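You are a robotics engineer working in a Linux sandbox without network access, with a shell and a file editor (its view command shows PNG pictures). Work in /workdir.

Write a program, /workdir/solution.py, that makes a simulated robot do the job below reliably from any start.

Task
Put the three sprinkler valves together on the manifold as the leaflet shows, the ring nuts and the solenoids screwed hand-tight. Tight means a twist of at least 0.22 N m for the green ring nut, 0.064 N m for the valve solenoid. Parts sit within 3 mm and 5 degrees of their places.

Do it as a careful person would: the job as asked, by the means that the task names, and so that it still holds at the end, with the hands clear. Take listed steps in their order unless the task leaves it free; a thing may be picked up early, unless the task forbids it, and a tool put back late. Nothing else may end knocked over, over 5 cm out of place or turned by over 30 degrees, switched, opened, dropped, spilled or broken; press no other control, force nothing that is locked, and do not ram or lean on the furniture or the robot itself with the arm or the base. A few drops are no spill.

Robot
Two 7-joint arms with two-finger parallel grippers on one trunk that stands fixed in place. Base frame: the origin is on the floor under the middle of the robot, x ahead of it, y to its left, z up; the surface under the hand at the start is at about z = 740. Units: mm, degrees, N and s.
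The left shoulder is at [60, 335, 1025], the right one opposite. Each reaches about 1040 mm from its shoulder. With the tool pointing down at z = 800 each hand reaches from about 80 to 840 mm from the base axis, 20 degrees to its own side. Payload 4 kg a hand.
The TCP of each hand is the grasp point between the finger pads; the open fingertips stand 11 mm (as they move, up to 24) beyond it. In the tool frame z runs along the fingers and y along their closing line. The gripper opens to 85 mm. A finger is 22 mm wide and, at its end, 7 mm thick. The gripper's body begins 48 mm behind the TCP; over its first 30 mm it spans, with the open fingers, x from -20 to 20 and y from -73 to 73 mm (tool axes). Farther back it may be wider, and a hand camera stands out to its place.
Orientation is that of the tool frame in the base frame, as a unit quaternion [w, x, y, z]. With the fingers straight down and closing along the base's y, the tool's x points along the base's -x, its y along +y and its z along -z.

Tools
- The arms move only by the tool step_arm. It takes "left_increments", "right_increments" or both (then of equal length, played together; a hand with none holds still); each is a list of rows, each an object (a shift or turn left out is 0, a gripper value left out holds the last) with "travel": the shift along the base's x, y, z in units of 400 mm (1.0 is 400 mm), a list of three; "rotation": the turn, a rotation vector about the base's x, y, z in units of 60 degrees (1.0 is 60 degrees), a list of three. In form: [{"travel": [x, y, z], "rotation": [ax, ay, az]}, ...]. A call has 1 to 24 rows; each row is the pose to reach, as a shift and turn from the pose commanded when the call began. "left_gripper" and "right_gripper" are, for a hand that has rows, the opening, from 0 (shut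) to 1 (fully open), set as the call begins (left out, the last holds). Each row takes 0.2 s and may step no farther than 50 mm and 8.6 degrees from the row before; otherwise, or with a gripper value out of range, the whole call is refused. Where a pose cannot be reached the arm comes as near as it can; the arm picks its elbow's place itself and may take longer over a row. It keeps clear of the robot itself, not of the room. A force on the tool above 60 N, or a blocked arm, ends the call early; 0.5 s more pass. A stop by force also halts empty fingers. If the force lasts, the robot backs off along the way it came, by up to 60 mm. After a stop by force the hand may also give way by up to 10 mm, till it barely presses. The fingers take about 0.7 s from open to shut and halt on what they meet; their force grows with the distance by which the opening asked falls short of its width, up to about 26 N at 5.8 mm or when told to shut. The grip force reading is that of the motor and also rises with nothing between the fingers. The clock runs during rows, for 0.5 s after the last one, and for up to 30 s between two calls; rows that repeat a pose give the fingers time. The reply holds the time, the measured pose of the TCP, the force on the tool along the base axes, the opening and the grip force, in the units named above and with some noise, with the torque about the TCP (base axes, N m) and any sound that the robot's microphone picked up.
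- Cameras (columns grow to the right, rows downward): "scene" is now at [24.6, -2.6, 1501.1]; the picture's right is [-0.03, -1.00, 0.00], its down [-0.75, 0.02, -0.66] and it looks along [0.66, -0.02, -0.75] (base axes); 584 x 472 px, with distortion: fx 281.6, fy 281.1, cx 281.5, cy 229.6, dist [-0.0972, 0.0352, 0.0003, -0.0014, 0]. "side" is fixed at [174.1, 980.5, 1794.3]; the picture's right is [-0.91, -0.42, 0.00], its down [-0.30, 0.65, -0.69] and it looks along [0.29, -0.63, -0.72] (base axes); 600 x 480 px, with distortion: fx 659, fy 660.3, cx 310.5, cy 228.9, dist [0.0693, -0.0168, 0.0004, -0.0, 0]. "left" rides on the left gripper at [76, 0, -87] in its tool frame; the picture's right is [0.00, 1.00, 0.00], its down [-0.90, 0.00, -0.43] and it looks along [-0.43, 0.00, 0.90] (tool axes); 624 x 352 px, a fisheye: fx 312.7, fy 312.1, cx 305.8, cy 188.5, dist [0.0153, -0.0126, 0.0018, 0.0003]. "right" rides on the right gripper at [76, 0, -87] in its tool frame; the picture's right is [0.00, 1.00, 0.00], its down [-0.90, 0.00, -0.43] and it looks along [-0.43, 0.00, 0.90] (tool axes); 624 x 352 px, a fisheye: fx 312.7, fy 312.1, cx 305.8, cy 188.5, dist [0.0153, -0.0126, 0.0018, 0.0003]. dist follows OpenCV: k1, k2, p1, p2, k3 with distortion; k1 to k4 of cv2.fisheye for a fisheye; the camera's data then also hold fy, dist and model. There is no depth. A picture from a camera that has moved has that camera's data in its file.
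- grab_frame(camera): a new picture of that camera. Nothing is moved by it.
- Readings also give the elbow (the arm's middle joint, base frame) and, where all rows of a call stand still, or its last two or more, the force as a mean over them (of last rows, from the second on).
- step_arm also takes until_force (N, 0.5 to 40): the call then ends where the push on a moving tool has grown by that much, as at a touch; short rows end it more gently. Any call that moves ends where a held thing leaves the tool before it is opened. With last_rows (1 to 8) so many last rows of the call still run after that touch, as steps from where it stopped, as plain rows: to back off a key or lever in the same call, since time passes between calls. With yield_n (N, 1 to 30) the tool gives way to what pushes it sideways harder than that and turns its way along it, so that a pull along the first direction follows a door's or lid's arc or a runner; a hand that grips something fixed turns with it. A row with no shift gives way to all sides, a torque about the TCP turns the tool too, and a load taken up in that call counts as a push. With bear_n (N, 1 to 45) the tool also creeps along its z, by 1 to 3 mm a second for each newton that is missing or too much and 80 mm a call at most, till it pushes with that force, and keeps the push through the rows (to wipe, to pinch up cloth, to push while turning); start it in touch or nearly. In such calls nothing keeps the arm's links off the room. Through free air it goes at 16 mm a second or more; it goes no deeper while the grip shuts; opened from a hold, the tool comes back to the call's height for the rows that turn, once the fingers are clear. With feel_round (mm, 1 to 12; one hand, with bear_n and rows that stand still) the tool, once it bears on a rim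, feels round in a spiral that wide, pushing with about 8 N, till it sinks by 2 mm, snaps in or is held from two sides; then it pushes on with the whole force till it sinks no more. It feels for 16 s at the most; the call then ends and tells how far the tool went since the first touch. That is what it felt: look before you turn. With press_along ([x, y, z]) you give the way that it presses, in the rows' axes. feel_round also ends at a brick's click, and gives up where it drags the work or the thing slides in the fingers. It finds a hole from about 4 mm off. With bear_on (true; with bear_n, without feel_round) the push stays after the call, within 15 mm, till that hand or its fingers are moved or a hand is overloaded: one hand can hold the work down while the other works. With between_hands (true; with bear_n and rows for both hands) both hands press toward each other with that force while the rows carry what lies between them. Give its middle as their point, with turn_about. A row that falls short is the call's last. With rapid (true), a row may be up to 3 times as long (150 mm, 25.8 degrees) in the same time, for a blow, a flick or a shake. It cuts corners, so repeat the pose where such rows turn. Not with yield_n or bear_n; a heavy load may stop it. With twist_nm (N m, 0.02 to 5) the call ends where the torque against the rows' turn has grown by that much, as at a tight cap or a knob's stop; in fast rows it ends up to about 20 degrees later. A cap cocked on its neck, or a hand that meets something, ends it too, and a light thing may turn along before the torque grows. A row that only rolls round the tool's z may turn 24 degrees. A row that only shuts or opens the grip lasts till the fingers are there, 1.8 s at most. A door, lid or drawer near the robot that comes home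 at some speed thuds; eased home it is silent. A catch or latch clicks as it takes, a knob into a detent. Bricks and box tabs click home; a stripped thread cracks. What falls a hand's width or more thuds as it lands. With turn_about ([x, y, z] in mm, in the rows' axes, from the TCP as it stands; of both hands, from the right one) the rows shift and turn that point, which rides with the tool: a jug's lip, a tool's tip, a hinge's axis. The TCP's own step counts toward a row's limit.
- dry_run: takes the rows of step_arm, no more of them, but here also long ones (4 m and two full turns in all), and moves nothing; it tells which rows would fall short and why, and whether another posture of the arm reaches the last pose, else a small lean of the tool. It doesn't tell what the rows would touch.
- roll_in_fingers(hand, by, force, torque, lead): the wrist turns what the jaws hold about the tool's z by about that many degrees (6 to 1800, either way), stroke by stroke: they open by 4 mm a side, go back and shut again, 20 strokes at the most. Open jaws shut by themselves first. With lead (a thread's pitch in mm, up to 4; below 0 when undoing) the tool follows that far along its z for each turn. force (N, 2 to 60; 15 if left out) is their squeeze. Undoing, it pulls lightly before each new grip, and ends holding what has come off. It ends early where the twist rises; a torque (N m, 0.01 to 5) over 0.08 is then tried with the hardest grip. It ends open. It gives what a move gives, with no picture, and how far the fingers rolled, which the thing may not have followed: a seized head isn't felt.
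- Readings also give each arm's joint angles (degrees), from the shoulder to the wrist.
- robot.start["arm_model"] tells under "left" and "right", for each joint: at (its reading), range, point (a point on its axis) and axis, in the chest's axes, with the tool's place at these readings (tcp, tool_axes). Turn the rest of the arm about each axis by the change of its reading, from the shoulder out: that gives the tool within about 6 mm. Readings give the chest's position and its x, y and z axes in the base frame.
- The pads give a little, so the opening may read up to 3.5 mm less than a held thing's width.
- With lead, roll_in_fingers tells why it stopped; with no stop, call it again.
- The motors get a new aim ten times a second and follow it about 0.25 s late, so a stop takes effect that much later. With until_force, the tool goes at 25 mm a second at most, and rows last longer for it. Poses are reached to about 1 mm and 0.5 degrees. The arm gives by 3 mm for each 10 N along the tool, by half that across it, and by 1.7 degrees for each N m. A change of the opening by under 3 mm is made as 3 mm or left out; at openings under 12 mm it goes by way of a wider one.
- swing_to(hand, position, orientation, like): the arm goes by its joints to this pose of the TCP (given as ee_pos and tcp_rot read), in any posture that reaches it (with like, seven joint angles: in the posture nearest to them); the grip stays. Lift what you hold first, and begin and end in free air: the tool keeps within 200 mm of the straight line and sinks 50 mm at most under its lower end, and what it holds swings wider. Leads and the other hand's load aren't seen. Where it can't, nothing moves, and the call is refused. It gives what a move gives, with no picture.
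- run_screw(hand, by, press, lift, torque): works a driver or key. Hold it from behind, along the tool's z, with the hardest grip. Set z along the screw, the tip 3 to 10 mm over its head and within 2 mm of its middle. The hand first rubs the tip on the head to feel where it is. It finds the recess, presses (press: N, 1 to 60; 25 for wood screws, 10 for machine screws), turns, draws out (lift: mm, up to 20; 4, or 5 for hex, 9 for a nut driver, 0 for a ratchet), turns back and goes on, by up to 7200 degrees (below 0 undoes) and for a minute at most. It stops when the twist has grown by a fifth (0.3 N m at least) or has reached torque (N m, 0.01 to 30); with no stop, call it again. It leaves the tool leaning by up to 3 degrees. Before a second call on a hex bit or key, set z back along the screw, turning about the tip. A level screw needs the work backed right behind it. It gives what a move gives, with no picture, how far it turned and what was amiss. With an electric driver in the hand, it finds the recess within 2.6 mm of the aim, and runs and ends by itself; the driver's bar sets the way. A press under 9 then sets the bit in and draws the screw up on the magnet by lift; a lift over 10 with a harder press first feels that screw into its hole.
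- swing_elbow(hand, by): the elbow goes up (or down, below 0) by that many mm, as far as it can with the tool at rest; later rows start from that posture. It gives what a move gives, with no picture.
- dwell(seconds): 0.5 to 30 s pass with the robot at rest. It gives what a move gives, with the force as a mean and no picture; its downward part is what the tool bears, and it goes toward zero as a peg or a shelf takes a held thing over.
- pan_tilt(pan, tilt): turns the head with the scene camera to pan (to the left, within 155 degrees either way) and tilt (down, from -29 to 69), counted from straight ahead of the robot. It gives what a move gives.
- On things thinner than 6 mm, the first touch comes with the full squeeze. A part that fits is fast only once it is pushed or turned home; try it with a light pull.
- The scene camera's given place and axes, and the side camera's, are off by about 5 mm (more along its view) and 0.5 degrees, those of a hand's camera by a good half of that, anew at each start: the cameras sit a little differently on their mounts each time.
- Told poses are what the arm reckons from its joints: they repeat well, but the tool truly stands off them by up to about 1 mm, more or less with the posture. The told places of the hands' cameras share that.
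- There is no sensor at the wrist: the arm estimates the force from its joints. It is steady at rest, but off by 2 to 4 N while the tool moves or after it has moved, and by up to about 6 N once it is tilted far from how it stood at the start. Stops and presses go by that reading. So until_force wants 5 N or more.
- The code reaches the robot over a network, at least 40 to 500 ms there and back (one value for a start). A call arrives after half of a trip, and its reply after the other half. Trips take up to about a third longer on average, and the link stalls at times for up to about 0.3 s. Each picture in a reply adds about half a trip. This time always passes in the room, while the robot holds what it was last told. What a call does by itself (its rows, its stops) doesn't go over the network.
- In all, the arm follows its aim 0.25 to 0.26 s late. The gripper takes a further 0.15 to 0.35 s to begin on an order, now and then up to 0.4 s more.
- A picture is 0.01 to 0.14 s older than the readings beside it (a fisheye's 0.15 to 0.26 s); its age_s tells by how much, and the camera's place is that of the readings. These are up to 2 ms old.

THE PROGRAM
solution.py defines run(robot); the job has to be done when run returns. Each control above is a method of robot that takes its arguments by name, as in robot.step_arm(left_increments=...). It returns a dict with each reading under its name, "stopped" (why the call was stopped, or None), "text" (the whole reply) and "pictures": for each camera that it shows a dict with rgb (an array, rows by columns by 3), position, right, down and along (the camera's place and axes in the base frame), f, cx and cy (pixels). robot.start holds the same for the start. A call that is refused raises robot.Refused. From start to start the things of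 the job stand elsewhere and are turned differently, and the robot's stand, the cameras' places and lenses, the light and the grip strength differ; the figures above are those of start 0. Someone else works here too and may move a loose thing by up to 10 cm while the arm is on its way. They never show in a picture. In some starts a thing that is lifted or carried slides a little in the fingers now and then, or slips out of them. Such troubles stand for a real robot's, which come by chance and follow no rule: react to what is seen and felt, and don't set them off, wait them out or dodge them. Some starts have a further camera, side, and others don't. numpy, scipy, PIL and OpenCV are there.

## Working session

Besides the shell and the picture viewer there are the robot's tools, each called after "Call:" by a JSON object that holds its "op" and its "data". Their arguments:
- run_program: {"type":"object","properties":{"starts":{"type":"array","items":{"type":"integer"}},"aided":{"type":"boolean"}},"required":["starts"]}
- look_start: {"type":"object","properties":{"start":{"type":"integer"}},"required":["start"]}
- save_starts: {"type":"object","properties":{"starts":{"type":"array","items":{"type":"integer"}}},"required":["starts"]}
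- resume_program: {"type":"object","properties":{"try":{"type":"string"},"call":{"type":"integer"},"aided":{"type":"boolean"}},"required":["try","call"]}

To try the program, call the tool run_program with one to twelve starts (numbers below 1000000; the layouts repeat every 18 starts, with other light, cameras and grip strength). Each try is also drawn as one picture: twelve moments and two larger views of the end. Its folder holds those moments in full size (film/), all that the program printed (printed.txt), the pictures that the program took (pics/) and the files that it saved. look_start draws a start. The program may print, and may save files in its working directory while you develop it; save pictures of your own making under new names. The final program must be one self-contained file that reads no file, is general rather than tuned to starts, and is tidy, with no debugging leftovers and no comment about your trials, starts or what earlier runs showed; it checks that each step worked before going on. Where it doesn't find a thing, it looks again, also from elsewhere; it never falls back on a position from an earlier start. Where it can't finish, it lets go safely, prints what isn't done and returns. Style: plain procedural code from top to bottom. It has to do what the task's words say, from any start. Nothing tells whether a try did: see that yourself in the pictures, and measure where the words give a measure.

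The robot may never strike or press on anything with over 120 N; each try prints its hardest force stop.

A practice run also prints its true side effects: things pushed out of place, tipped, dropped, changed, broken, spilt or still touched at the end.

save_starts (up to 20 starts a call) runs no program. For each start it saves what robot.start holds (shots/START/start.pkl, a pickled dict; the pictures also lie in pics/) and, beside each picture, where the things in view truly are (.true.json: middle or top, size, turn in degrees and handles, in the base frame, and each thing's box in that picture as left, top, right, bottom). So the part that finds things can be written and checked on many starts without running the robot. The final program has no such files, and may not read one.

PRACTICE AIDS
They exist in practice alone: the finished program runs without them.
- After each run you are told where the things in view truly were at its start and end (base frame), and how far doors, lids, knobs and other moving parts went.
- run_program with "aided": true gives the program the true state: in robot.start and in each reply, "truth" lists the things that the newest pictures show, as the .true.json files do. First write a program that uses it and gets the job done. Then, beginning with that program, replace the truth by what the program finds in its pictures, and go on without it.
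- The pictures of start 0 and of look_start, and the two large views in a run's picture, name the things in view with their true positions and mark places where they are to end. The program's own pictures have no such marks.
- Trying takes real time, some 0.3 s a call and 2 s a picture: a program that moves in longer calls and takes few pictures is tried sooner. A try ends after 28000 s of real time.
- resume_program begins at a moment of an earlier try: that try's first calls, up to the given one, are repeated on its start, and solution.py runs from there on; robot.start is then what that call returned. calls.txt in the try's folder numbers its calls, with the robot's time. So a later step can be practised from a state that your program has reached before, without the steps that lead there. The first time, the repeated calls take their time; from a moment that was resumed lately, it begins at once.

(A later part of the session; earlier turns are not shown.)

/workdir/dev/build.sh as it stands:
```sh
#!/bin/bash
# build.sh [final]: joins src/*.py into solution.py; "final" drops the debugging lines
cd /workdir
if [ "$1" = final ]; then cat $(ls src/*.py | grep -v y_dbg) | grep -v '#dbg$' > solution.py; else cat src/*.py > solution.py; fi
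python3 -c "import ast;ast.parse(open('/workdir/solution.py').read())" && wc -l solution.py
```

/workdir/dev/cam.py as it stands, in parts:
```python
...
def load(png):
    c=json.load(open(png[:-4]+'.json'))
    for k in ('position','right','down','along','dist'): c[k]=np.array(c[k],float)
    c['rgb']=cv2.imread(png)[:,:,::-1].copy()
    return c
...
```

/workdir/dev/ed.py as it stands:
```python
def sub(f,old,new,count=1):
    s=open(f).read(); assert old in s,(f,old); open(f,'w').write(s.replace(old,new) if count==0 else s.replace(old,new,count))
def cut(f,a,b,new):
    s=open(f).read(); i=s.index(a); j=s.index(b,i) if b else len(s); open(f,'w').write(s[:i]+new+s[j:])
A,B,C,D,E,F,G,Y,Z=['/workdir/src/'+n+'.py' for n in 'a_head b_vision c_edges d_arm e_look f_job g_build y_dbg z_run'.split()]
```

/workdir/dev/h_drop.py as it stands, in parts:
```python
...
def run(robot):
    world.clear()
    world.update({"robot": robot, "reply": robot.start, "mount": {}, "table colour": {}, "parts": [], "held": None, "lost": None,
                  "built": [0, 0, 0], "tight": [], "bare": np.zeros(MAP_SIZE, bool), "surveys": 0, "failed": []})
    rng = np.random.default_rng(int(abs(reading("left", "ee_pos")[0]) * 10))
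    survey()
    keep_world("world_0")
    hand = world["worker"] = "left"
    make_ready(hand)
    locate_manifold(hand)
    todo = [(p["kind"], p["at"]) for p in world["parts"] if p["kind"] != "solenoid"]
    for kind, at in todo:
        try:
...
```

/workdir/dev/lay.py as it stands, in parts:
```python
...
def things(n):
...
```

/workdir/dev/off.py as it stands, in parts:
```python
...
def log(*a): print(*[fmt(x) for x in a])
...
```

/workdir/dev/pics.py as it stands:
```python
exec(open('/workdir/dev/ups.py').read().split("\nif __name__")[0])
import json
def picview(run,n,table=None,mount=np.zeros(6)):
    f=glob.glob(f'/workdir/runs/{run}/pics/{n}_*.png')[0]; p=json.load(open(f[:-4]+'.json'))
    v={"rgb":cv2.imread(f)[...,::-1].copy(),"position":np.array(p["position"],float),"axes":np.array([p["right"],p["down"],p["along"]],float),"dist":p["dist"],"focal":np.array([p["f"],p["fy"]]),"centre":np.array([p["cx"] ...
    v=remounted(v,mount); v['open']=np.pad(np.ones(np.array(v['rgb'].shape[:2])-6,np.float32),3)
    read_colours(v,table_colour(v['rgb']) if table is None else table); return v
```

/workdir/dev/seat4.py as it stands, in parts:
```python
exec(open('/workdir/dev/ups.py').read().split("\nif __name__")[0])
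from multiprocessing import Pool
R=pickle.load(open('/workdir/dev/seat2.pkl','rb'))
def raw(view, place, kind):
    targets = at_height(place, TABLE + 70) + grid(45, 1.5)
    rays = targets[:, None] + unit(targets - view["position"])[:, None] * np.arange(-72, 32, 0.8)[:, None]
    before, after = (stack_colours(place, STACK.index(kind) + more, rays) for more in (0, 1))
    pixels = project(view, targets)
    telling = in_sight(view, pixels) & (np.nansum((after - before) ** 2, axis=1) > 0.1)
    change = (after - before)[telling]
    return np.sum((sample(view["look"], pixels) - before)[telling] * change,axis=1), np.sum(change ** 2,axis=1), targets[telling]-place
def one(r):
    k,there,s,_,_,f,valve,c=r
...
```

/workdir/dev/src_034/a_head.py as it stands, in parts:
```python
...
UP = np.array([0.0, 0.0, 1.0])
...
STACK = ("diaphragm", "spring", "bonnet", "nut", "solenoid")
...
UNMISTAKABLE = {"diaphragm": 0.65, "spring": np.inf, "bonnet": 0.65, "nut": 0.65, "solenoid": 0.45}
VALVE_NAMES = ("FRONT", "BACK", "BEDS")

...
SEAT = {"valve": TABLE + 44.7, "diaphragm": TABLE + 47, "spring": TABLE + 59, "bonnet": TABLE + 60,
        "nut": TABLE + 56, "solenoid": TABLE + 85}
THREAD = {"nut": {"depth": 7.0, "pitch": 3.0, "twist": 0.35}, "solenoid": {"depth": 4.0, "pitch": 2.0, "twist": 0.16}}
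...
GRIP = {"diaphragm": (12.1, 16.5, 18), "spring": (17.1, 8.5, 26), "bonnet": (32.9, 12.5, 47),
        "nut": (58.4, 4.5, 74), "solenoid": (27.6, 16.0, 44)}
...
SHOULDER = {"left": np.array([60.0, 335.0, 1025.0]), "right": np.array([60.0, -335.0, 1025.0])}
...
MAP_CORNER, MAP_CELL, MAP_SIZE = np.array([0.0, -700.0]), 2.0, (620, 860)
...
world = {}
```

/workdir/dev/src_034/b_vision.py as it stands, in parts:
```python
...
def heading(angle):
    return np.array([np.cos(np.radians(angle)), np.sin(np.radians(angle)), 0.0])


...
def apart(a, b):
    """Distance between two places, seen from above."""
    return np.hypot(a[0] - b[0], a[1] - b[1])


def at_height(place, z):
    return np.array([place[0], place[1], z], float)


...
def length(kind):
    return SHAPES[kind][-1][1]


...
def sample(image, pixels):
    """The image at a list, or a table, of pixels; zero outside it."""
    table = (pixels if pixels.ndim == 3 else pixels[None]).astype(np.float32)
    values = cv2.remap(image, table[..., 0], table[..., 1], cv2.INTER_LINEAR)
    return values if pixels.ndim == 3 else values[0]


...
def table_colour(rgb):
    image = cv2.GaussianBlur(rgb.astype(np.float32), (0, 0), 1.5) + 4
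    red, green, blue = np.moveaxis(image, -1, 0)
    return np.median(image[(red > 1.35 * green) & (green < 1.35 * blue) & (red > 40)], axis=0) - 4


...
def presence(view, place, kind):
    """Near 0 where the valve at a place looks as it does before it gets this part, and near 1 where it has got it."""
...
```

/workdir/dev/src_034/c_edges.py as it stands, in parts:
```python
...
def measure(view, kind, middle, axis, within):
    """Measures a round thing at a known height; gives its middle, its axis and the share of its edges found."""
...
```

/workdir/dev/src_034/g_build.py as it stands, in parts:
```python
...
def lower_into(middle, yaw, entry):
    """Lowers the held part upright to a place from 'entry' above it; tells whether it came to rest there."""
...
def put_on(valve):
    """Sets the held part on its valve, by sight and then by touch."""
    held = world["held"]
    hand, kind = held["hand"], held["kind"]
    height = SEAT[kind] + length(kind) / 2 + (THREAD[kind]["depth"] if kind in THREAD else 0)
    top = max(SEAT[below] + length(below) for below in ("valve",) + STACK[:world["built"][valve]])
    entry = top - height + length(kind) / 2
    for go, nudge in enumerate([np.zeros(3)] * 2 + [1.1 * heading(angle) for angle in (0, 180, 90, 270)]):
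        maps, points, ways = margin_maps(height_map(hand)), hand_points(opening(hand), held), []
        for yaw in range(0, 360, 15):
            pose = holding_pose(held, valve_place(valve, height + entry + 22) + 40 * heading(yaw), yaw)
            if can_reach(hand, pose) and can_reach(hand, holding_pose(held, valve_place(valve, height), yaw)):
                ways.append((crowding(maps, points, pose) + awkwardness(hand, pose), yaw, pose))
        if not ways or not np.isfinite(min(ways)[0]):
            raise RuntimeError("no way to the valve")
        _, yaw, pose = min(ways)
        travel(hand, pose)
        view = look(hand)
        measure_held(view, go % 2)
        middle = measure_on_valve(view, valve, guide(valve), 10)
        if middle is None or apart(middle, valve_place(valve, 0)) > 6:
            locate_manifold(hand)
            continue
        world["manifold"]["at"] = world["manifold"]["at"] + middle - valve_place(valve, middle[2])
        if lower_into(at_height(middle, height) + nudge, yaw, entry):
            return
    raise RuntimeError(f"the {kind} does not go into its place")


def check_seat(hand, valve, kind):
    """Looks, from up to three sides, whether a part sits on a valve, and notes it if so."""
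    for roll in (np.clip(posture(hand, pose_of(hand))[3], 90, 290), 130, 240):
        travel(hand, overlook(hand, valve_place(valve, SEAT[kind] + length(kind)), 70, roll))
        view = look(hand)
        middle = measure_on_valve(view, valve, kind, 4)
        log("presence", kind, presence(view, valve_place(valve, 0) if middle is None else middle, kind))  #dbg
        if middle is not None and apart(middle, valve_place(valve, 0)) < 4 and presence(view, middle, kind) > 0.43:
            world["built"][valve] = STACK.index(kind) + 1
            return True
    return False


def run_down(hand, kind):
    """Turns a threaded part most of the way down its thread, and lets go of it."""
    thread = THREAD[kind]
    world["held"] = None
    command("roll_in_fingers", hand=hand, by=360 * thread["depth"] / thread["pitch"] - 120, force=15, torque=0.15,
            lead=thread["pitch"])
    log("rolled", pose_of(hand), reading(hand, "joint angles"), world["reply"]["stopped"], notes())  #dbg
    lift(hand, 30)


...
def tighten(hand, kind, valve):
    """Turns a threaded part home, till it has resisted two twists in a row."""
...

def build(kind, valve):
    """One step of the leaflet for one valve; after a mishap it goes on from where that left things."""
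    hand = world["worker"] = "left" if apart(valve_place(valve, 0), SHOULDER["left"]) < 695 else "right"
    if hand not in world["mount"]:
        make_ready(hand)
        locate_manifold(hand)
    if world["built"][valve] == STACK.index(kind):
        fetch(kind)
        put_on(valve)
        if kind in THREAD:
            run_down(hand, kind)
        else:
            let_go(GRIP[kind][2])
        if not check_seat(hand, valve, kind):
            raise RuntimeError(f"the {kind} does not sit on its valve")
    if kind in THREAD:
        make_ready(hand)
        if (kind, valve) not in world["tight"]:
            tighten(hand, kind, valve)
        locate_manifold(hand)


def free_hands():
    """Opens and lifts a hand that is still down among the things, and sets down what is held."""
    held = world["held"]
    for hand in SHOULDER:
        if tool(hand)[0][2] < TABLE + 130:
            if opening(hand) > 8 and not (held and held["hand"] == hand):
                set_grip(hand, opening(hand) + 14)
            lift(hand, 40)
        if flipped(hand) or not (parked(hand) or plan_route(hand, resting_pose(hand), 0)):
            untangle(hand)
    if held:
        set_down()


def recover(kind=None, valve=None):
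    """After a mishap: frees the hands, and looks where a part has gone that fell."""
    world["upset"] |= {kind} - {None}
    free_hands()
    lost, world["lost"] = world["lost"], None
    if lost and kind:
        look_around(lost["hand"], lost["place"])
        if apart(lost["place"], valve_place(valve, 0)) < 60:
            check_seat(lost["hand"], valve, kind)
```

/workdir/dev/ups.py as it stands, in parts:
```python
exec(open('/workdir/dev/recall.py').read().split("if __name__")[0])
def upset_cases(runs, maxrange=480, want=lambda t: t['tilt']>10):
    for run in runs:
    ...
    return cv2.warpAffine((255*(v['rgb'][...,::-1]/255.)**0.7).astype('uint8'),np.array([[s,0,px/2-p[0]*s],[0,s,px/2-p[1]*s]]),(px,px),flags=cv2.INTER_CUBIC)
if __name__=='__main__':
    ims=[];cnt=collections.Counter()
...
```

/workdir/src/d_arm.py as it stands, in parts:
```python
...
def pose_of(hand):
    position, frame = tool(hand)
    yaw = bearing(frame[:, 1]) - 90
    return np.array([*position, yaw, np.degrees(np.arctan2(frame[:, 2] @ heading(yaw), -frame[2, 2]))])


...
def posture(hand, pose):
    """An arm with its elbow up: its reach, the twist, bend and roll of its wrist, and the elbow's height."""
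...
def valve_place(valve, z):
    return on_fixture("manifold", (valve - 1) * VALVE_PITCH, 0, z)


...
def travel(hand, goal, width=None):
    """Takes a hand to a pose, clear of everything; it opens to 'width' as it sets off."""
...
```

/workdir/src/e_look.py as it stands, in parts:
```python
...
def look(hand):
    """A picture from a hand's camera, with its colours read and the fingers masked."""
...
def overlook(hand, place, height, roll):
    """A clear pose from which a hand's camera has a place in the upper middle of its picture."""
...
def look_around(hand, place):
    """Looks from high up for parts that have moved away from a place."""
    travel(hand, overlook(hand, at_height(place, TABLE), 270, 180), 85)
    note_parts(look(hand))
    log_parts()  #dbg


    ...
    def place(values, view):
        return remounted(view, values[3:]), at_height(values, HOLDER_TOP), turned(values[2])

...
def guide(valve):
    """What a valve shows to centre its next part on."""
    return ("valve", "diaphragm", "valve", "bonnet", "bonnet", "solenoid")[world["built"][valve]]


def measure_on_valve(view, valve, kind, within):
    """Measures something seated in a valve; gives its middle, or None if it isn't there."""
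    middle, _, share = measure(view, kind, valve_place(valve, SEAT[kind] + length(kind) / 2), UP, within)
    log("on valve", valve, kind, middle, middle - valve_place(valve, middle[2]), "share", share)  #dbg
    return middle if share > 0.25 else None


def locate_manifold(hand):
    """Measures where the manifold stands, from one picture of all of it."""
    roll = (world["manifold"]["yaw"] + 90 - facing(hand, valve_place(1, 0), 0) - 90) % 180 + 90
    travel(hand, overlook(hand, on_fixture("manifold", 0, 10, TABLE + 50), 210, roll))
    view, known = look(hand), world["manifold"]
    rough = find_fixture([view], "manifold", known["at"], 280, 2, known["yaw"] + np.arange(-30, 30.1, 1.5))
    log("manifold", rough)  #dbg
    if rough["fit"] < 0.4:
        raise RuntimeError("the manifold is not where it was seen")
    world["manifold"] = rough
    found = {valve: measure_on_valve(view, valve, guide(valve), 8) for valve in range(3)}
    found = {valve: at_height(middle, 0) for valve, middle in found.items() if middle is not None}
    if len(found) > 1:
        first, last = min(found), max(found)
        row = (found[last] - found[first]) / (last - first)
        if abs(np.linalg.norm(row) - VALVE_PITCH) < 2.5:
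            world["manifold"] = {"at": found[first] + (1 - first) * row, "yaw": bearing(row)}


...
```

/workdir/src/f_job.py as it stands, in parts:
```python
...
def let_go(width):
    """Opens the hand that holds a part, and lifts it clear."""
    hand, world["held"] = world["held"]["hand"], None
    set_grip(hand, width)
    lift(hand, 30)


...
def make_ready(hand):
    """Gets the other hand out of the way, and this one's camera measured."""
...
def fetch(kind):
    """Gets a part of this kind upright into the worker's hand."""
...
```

```bash
cd /workdir && cat > /tmp/e.py <<'EOF'
exec(open('/workdir/dev/ed.py').read())
sub(B,'''    change = (after - before)[telling]
    return np.sum((sample(view["look"], pixels) - before)[telling] * change) / (np.sum(change ** 2) + 1)
''','''    change, seen = (after - before)[telling], (sample(view["look"], pixels) - before)[telling]
    return np.median(np.sum(seen * change, axis=1) / np.sum(change ** 2, axis=1)) if telling.sum() > 15 else 0.0
''')
sub(E,'''def locate_manifold(hand):''','''def follow_valve(valve, middle):
    """Notes that the manifold has shifted so that a valve stands at this place."""
    world["manifold"]["at"] = world["manifold"]["at"] + middle - valve_place(valve, middle[2])


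def locate_manifold(hand):''')
sub(G,'''        world["manifold"]["at"] = world["manifold"]["at"] + middle - valve_place(valve, middle[2])
''','''        follow_valve(valve, middle)
''')
cut(G,'def check_seat(','def run_down(','''def check_seat(hand, valve, kind):
    """Looks, from up to three sides, whether a part sits on a valve, and notes it if so.

    Turning can shift the manifold, so a threaded part is sought where the part under it now shows.
    """
    mark, within = (STACK[STACK.index(kind) - 1], 9) if kind in THREAD else (kind, 4)
    for roll in (np.clip(posture(hand, pose_of(hand))[3], 90, 290), 130, 240):
        travel(hand, overlook(hand, valve_place(valve, SEAT[kind] + length(kind)), 70, roll))
        view = look(hand)
        middle = measure_on_valve(view, valve, mark, within)
        log("presence", kind, presence(view, valve_place(valve, 0) if middle is None else middle, kind))  #dbg
        if middle is not None and apart(middle, valve_place(valve, 0)) < within and presence(view, middle, kind) > SEATED[kind]:
            world["built"][valve] = STACK.index(kind) + 1
            if kind in THREAD:
                follow_valve(valve, middle)
            return True
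        locate_manifold(hand)
    return False


''')
sub(A,'''VALVE_NAMES =''','''# The presence from which a part is believed to sit on its valve.
SEATED = {"diaphragm": 0.5, "spring": 0.35, "bonnet": 0.38, "nut": 0.55, "solenoid": 0.55}
VALVE_NAMES =''')
EOF
python3 /tmp/e.py && bash dev/build.sh && sed -n '/^def check_seat/,/^def twist/p' src/g_build.py && cat dev/off.py | head -12 && cat > dev/seat5.py <<'EOF'
exec(open('/workdir/dev/ups.py').read().split("\nif __name__")[0])
from multiprocessing import Pool
R=pickle.load(open('/workdir/dev/seat2.pkl','rb'))
def one(r):
    k,there,_,_,_,f,valve,_=r
    v=load(f); world.update(v['world'])
    g,within=(STACK[STACK.index(k)-1],9) if k in THREAD else (k,4)
    rng=np.random.default_rng(abs(hash(f))%1000); off=np.r_[rng.uniform(-3.5,3.5,2),0]*(k in THREAD)
    c,_,s=measure(v,g,valve_place(valve,SEAT[g]+length(g)/2)+off,UP,within)
    return (k,there,s,apart(c,r[7]),presence(v,c,k),f,valve,c)
if __name__=='__main__':
    Q=Pool(2).map(one,R); pickle.dump(Q,open('/workdir/dev/seat5.pkl','wb'))
    np.set_printoptions(precision=2,suppress=True,linewidth=200)
    for k in STACK:
        for there in (True,False):
            a=np.array([r[2:5] for r in Q if r[0]==k and r[1]==there and (there or r[2]>0.25)])
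            if not len(a): continue
            e=lambda c,low:np.sort(a[:,c])[:5] if low else np.sort(a[:,c])[-5:]
            print(k,there,len(a),'share',e(0,1),'off',e(1,0),'pres',e(2,there))
EOF
time python3 dev/seat5.py
```

```text
1660 solution.py
def check_seat(hand, valve, kind):
    """Looks, from up to three sides, whether a part sits on a valve, and notes it if so.

    Turning can shift the manifold, so a threaded part is sought where the part under it now shows.
    """
    mark, within = (STACK[STACK.index(kind) - 1], 9) if kind in THREAD else (kind, 4)
    for roll in (np.clip(posture(hand, pose_of(hand))[3], 90, 290), 130, 240):
        travel(hand, overlook(hand, valve_place(valve, SEAT[kind] + length(kind)), 70, roll))
        view = look(hand)
        middle = measure_on_valve(view, valve, mark, within)
        log("presence", kind, presence(view, valve_place(valve, 0) if middle is None else middle, kind))  #dbg
        if middle is not None and apart(middle, valve_place(valve, 0)) < within and presence(view, middle, kind) > SEATED[kind]:
            world["built"][valve] = STACK.index(kind) + 1
            if kind in THREAD:
                follow_valve(valve, middle)
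            return True
        locate_manifold(hand)
    return False


def run_down(hand, kind):
    """Turns a threaded part most of the way down its thread, and lets go of it."""
    thread = THREAD[kind]
    world["held"] = None
    command("roll_in_fingers", hand=hand, by=360 * thread["depth"] / thread["pitch"] - 120, force=15, torque=0.15,
            lead=thread["pitch"])
    log("rolled", pose_of(hand), reading(hand, "joint angles"), world["reply"]["stopped"], notes())  #dbg
    lift(hand, 30)


def twist(hand, kind, pace):
import sys,glob,pickle,time,json; sys.path.insert(0,'/workdir/dev')
from mont import mont
_src=''.join(open(f).read() for f in sorted(glob.glob('/workdir/src/*.py')))
exec(compile(_src,'sol','exec'))
def log(*a): print(*[fmt(x) for x in a])
def view_of(run,n,setworld=False):
    d=pickle.load(open(glob.glob(f'/workdir/runs/{run}*/view{n:03d}.pkl')[0],'rb'))
    v=dict(d); v['rgb']=cv2.imdecode(d['png'],1)[...,::-1].copy()
    v['open']=np.pad(np.ones(np.array(v['rgb'].shape[:2])-6,np.float32),3)
    for p in hand_blocks(int(round(d['width'])))[:6]: hide(v,"open",d['tool'][0]+p@d['tool'][1].T)
    read_colours(v,d['table'])
    if setworld: world.update(d['world'])
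diaphragm True 134 share [0.44 0.49 0.52 0.55 0.55] off [0. 0. 0. 0. 0.] pres [0.82 0.88 0.93 0.94 0.94]
spring True 137 share [0.32 0.34 0.35 0.39 0.39] off [0. 0. 0. 0. 0.] pres [0.4  0.44 0.46 0.46 0.48]
spring False 49 share [0.25 0.25 0.25 0.26 0.26] off [0. 0. 0. 0. 0.] pres [0.07 0.19 0.21 0.43 0.43]
bonnet True 134 share [0.55 0.56 0.57 0.57 0.57] off [0. 0. 0. 0. 0.] pres [0.55 0.55 0.56 0.57 0.57]
bonnet False 135 share [0.26 0.28 0.28 0.28 0.29] off [0. 0. 0. 0. 0.] pres [0.03 0.03 0.1  0.14 0.18]
nut True 135 share [0.47 0.5  0.51 0.53 0.54] off [1.79 2.08 2.11 2.32 2.58] pres [0.9  0.92 0.92 0.93 0.93]
nut False 134 share [0.55 0.57 0.57 0.58 0.58] off [5.57 5.57 5.92 6.93 7.29] pres [0.21 0.21 0.22 0.23 0.24]
solenoid True 130 share [0.36 0.37 0.38 0.39 0.39] off [1.36 1.6  1.65 2.07 2.09] pres [0.72 0.77 0.78 0.79 0.8 ]
solenoid False 135 share [0.29 0.29 0.3  0.31 0.31] off [7.88 8.44 8.5  8.66 9.14] pres [0.1  0.12 0.12 0.14 0.14]
real	1m27.544s
user	2m41.338s
sys	0m8.166s
```

```bash
cd /workdir && cat > /tmp/e.py <<'EOF'
exec(open('/workdir/dev/ed.py').read())
sub(A,'''# The presence from which a part is believed to sit on its valve.
SEATED = {"diaphragm": 0.5, "spring": 0.35, "bonnet": 0.38, "nut": 0.55, "solenoid": 0.55}
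''','')
cut(E,'def follow_valve(','def locate_manifold(','''def follow_valve(view, valve, within):
    """Measures a valve anew and notes how the manifold has shifted; tells whether the valve was near its old place."""
    middle = measure_on_valve(view, valve, guide(valve), 10)
    if middle is None or apart(middle, valve_place(valve, 0)) > within:
        return False
    world["manifold"]["at"] = world["manifold"]["at"] + middle - valve_place(valve, middle[2])
    return True


''')
sub(G,'''        middle = measure_on_valve(view, valve, guide(valve), 10)
        if middle is None or apart(middle, valve_place(valve, 0)) > 6:
            locate_manifold(hand)
            continue
        follow_valve(valve, middle)
        if lower_into(at_height(middle, height) + nudge, yaw, entry):
            return
''','''        if not follow_valve(view, valve, 6):
            locate_manifold(hand)
        elif lower_into(valve_place(valve, height) + nudge, yaw, entry):
            return
''')
sub(G,'''    mark, within = (STACK[STACK.index(kind) - 1], 9) if kind in THREAD else (kind, 4)
''','''    mark, within, enough = (STACK[STACK.index(kind) - 1], 9, 0.5) if kind in THREAD else (kind, 4, 0.35)
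''')
sub(G,'> SEATED[kind]:','> enough:')
sub(G,'''                follow_valve(valve, middle)
''','''                follow_valve(view, valve, within)
''')
EOF
python3 /tmp/e.py && bash dev/build.sh && sed -n '/^def put_on/,/^def run_down/p' src/g_build.py; grep -n "check_seat\|presence\|measure_on_valve\|follow_valve\|locate_manifold" dev/fake.py; timeout 500 python3 dev/fake.py "[3]" 2>&1 | tail -3
cat > /tmp/v.py <<'EOF'
exec(open('/workdir/dev/pics.py').read())
R='034_start209'
tb=table_colour(picview(R,'023')['rgb']); m=np.array([0.5,0.5,-0.1,0,-0.5,0.4])
for n in ('697','701','705'):
    world.update(built=[5,4,3],manifold={'at':np.array([620.9,-13.2,0])-95*heading(-92),'yaw':-92.})
    v=picview(R,n,tb,m); world['reply']={'clock':0}
    c=measure_on_valve(v,2,'bonnet',9); print(presence(v,c,'nut')); world['built'][2]=4; print(follow_valve(v,2,9),valve_place(2,0))
EOF
python3 /tmp/v.py
```

```text
1659 solution.py
def put_on(valve):
    """Sets the held part on its valve, by sight and then by touch."""
    held = world["held"]
    hand, kind = held["hand"], held["kind"]
    height = SEAT[kind] + length(kind) / 2 + (THREAD[kind]["depth"] if kind in THREAD else 0)
    top = max(SEAT[below] + length(below) for below in ("valve",) + STACK[:world["built"][valve]])
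    entry = top - height + length(kind) / 2
    for go, nudge in enumerate([np.zeros(3)] * 2 + [1.1 * heading(angle) for angle in (0, 180, 90, 270)]):
        maps, points, ways = margin_maps(height_map(hand)), hand_points(opening(hand), held), []
        for yaw in range(0, 360, 15):
            pose = holding_pose(held, valve_place(valve, height + entry + 22) + 40 * heading(yaw), yaw)
            if can_reach(hand, pose) and can_reach(hand, holding_pose(held, valve_place(valve, height), yaw)):
                ways.append((crowding(maps, points, pose) + awkwardness(hand, pose), yaw, pose))
        if not ways or not np.isfinite(min(ways)[0]):
            raise RuntimeError("no way to the valve")
        _, yaw, pose = min(ways)
        travel(hand, pose)
        view = look(hand)
        measure_held(view, go % 2)
        if not follow_valve(view, valve, 6):
            locate_manifold(hand)
        elif lower_into(valve_place(valve, height) + nudge, yaw, entry):
            return
    raise RuntimeError(f"the {kind} does not go into its place")


def check_seat(hand, valve, kind):
    """Looks, from up to three sides, whether a part sits on a valve, and notes it if so.

    Turning can shift the manifold, so a threaded part is sought where the part under it now shows.
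    """
    mark, within, enough = (STACK[STACK.index(kind) - 1], 9, 0.5) if kind in THREAD else (kind, 4, 0.35)
    for roll in (np.clip(posture(hand, pose_of(hand))[3], 90, 290), 130, 240):
        travel(hand, overlook(hand, valve_place(valve, SEAT[kind] + length(kind)), 70, roll))
        view = look(hand)
        middle = measure_on_valve(view, valve, mark, within)
        log("presence", kind, presence(view, valve_place(valve, 0) if middle is None else middle, kind))  #dbg
        if middle is not None and apart(middle, valve_place(valve, 0)) < within and presence(view, middle, kind) > enough:
            world["built"][valve] = STACK.index(kind) + 1
            if kind in THREAD:
                follow_valve(view, valve, within)
            return True
        locate_manifold(hand)
    return False


def run_down(hand, kind):
42:def presence(*a): return 1.0
46:def measure_on_valve(v,valve,kind,w): return valve_place(valve,SEAT[kind]+length(kind)/2)
All three valves are built, and their ring nuts and solenoids are tight.
3 sim 1441 cpu 29 diaL sprL bonL nutL solR40[9] >255e286 solL diaL diaL sprL sprL bonL bonL nutL nutR* nutL solR*-15[11] >20e153 solL40[8] >193e353 solL solL*-15[12] >156e178 solR25[11] >153e330 solL
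on valve 2 bonnet [618.6  -8.2 816.5] [-2.27  5.03  0.  ] share 0.65
0.9783634153150377
on valve 2 bonnet [618.6  -8.2 816.5] [-2.27  5.03  0.  ] share 0.65
True [618.6  -8.2   0. ]
on valve 2 bonnet [618.5  -8.1 816.5] [-2.4  5.1  0. ] share 0.58
0.9137539672000067
on valve 2 bonnet [618.5  -8.1 816.5] [-2.4  5.1  0. ] share 0.58
True [618.5  -8.1   0. ]
on valve 2 bonnet [618.4  -8.6 816.5] [-2.55  4.63  0.  ] share 0.60
1.022951462202602
on valve 2 bonnet [618.4  -8.6 816.5] [-2.55  4.63  0.  ] share 0.60
True [618.4  -8.6   0. ]
```

```bash
cd /workdir && cat > /tmp/e.py <<'EOF'
exec(open('/workdir/dev/ed.py').read())
sub(G,'''            world["built"][valve] = STACK.index(kind) + 1
            if kind in THREAD:
                follow_valve(view, valve, within)
            return True
        locate_manifold(hand)
    return False
''','''            world["built"][valve] = STACK.index(kind) + 1
            if kind in THREAD:
                follow_valve(view, valve, within)
            break
        locate_manifold(hand)
    world["unchecked"] = False
''')
cut(G,'def build(','def free_hands(','''def build(kind, valve):
    """One step of the leaflet for one valve; after a mishap it goes on from where that left things."""
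    hand = world["worker"] = "left" if apart(valve_place(valve, 0), SHOULDER["left"]) < 695 else "right"
    if hand not in world["mount"]:
        make_ready(hand)
        locate_manifold(hand)
    if world["unchecked"]:
        make_ready(hand)
        check_seat(hand, valve, kind)
    if world["built"][valve] == STACK.index(kind):
        fetch(kind)
        put_on(valve)
        world["unchecked"] = True
        if kind in THREAD:
            run_down(hand, kind)
        else:
            let_go(GRIP[kind][2])
        check_seat(hand, valve, kind)
    if world["built"][valve] == STACK.index(kind):
        raise RuntimeError(f"the {kind} does not sit on its valve")
    if kind in THREAD:
        make_ready(hand)
        if (kind, valve) not in world["tight"]:
            tighten(hand, kind, valve)
        locate_manifold(hand)


''')
sub(G,'''        look_around(lost["hand"], lost["place"])
        if apart(lost["place"], valve_place(valve, 0)) < 60:
            check_seat(lost["hand"], valve, kind)
''','''        world["unchecked"] = apart(lost["place"], valve_place(valve, 0)) < 60
        look_around(lost["hand"], lost["place"])
''')
sub(Z,'''    world.update({"robot": robot, "reply": robot.start, "mount": {}, "table colour": {}, "parts": [], "held": None, "lost": None,
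                  "built": [0, 0, 0], "tight": [], "bare": np.zeros(MAP_SIZE, bool), "surveys": 0, "failed": [], "upset": set()})
''','''    world.update({"robot": robot, "reply": robot.start, "mount": {}, "table colour": {}, "bare": np.zeros(MAP_SIZE, bool),
                  "surveys": 0, "parts": [], "upset": set(), "failed": [], "held": None, "lost": None,
                  "built": [0, 0, 0], "unchecked": False, "tight": []})
''')
EOF
python3 /tmp/e.py && bash dev/build.sh && timeout 500 python3 dev/fake.py "[7]" 2>&1 | tail -3; grep -h TROUBLE runs/029_*/log.txt runs/03[0-3]_*/log.txt | cut -d' ' -f2- | sort | uniq -c | sort -rn; cat dev/h_drop.py | head -40
```

```text
1664 solution.py
All three valves are built, and their ring nuts and solenoids are tight.
7 sim 1402 cpu 33 diaL sprL bonL nutL solL40[8] >156e188 solL diaL*12 diaL diaR*12 diaL sprL sprL bonL bonR* bonL nutL nutL solL40[9] >146e188 solL solL*[8] >25e392 solL33[9] >4e392 solL
     19 TROUBLE no clear way for the left hand
     15 TROUBLE no clear way for the right hand
     13 TROUBLE the solenoid is not where it was seen
     10 TROUBLE the solenoid slipped out of the fingers
      3 TROUBLE the fingers missed the bonnet
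      3 TROUBLE the diaphragm slipped out of the fingers
      3 TROUBLE no solenoid within reach
      2 TROUBLE the spring slipped out of the fingers
      2 TROUBLE the nut slipped out of the fingers
      2 TROUBLE the fingers missed the spring
      2 TROUBLE the fingers missed the nut
      2 TROUBLE the fingers missed the diaphragm
      2 TROUBLE the diaphragm is not where it was seen
      2 TROUBLE no room for the fingers at the solenoid
      1 TROUBLE the spring is not where it was seen
      1 TROUBLE the solenoid does not go into its place
      1 TROUBLE the nut is not where it was seen
      1 TROUBLE the nut does not go into its place
      1 TROUBLE the fingers missed the solenoid
      1 TROUBLE the bonnet is not where it was seen
      1 TROUBLE no spring within reach


def true_parts():
    return [t for t in world.get("truth") or [] if t["name"].split()[-1] in STACK]


def run(robot):
    world.clear()
    world.update({"robot": robot, "reply": robot.start, "mount": {}, "table colour": {}, "parts": [], "held": None, "lost": None,
                  "built": [0, 0, 0], "tight": [], "bare": np.zeros(MAP_SIZE, bool), "surveys": 0, "failed": []})
    rng = np.random.default_rng(int(abs(reading("left", "ee_pos")[0]) * 10))
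    survey()
    keep_world("world_0")
    hand = world["worker"] = "left"
    make_ready(hand)
    locate_manifold(hand)
    todo = [(p["kind"], p["at"]) for p in world["parts"] if p["kind"] != "solenoid"]
    for kind, at in todo:
        try:
            for go in range(3):
                part = min(world["parts"], key=lambda p: apart(p["at"], at))
                ways = plans(part, [hand])
                if not ways or part["kind"] != kind: break
                take(ways[0])
                held = world["held"]
                spots = [s for s in free_spots(hand, "nut") if 300 < apart(s, SHOULDER[hand]) < 560][:1]
                spot = spots[0]
                tilt = (0, -45, -80)[go] + rng.uniform(-8, 0)
                z = TABLE + rng.uniform(70, 135) if go < 2 else TABLE + 100
                yaw = facing(hand, spot, 180)
                pose = holding_pose(held, at_height(spot, z), yaw, tilt)
                travel(hand, pose)
                world["held"] = None
                v = heading(rng.uniform(0, 360)) * rng.uniform(0, 14)
                step(hand, rows_for(hand, [shifted(pose, (v + 6 * UP) * k) for k in range(1, 6)]), left_gripper=min(1, (held["width"] + 9) / 85))
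                before = [np.array(t["centre"]) for t in true_parts()]
                travel(hand, overlook(hand, spot, 270, 180), 85)
                view = look(hand)
                cands = [t for t in true_parts() if t["name"].endswith(kind) and all(apart(t["centre"], p["at"]) > 6 for p in world["parts"] if p["kind"] == kind)]
                if not cands:
```

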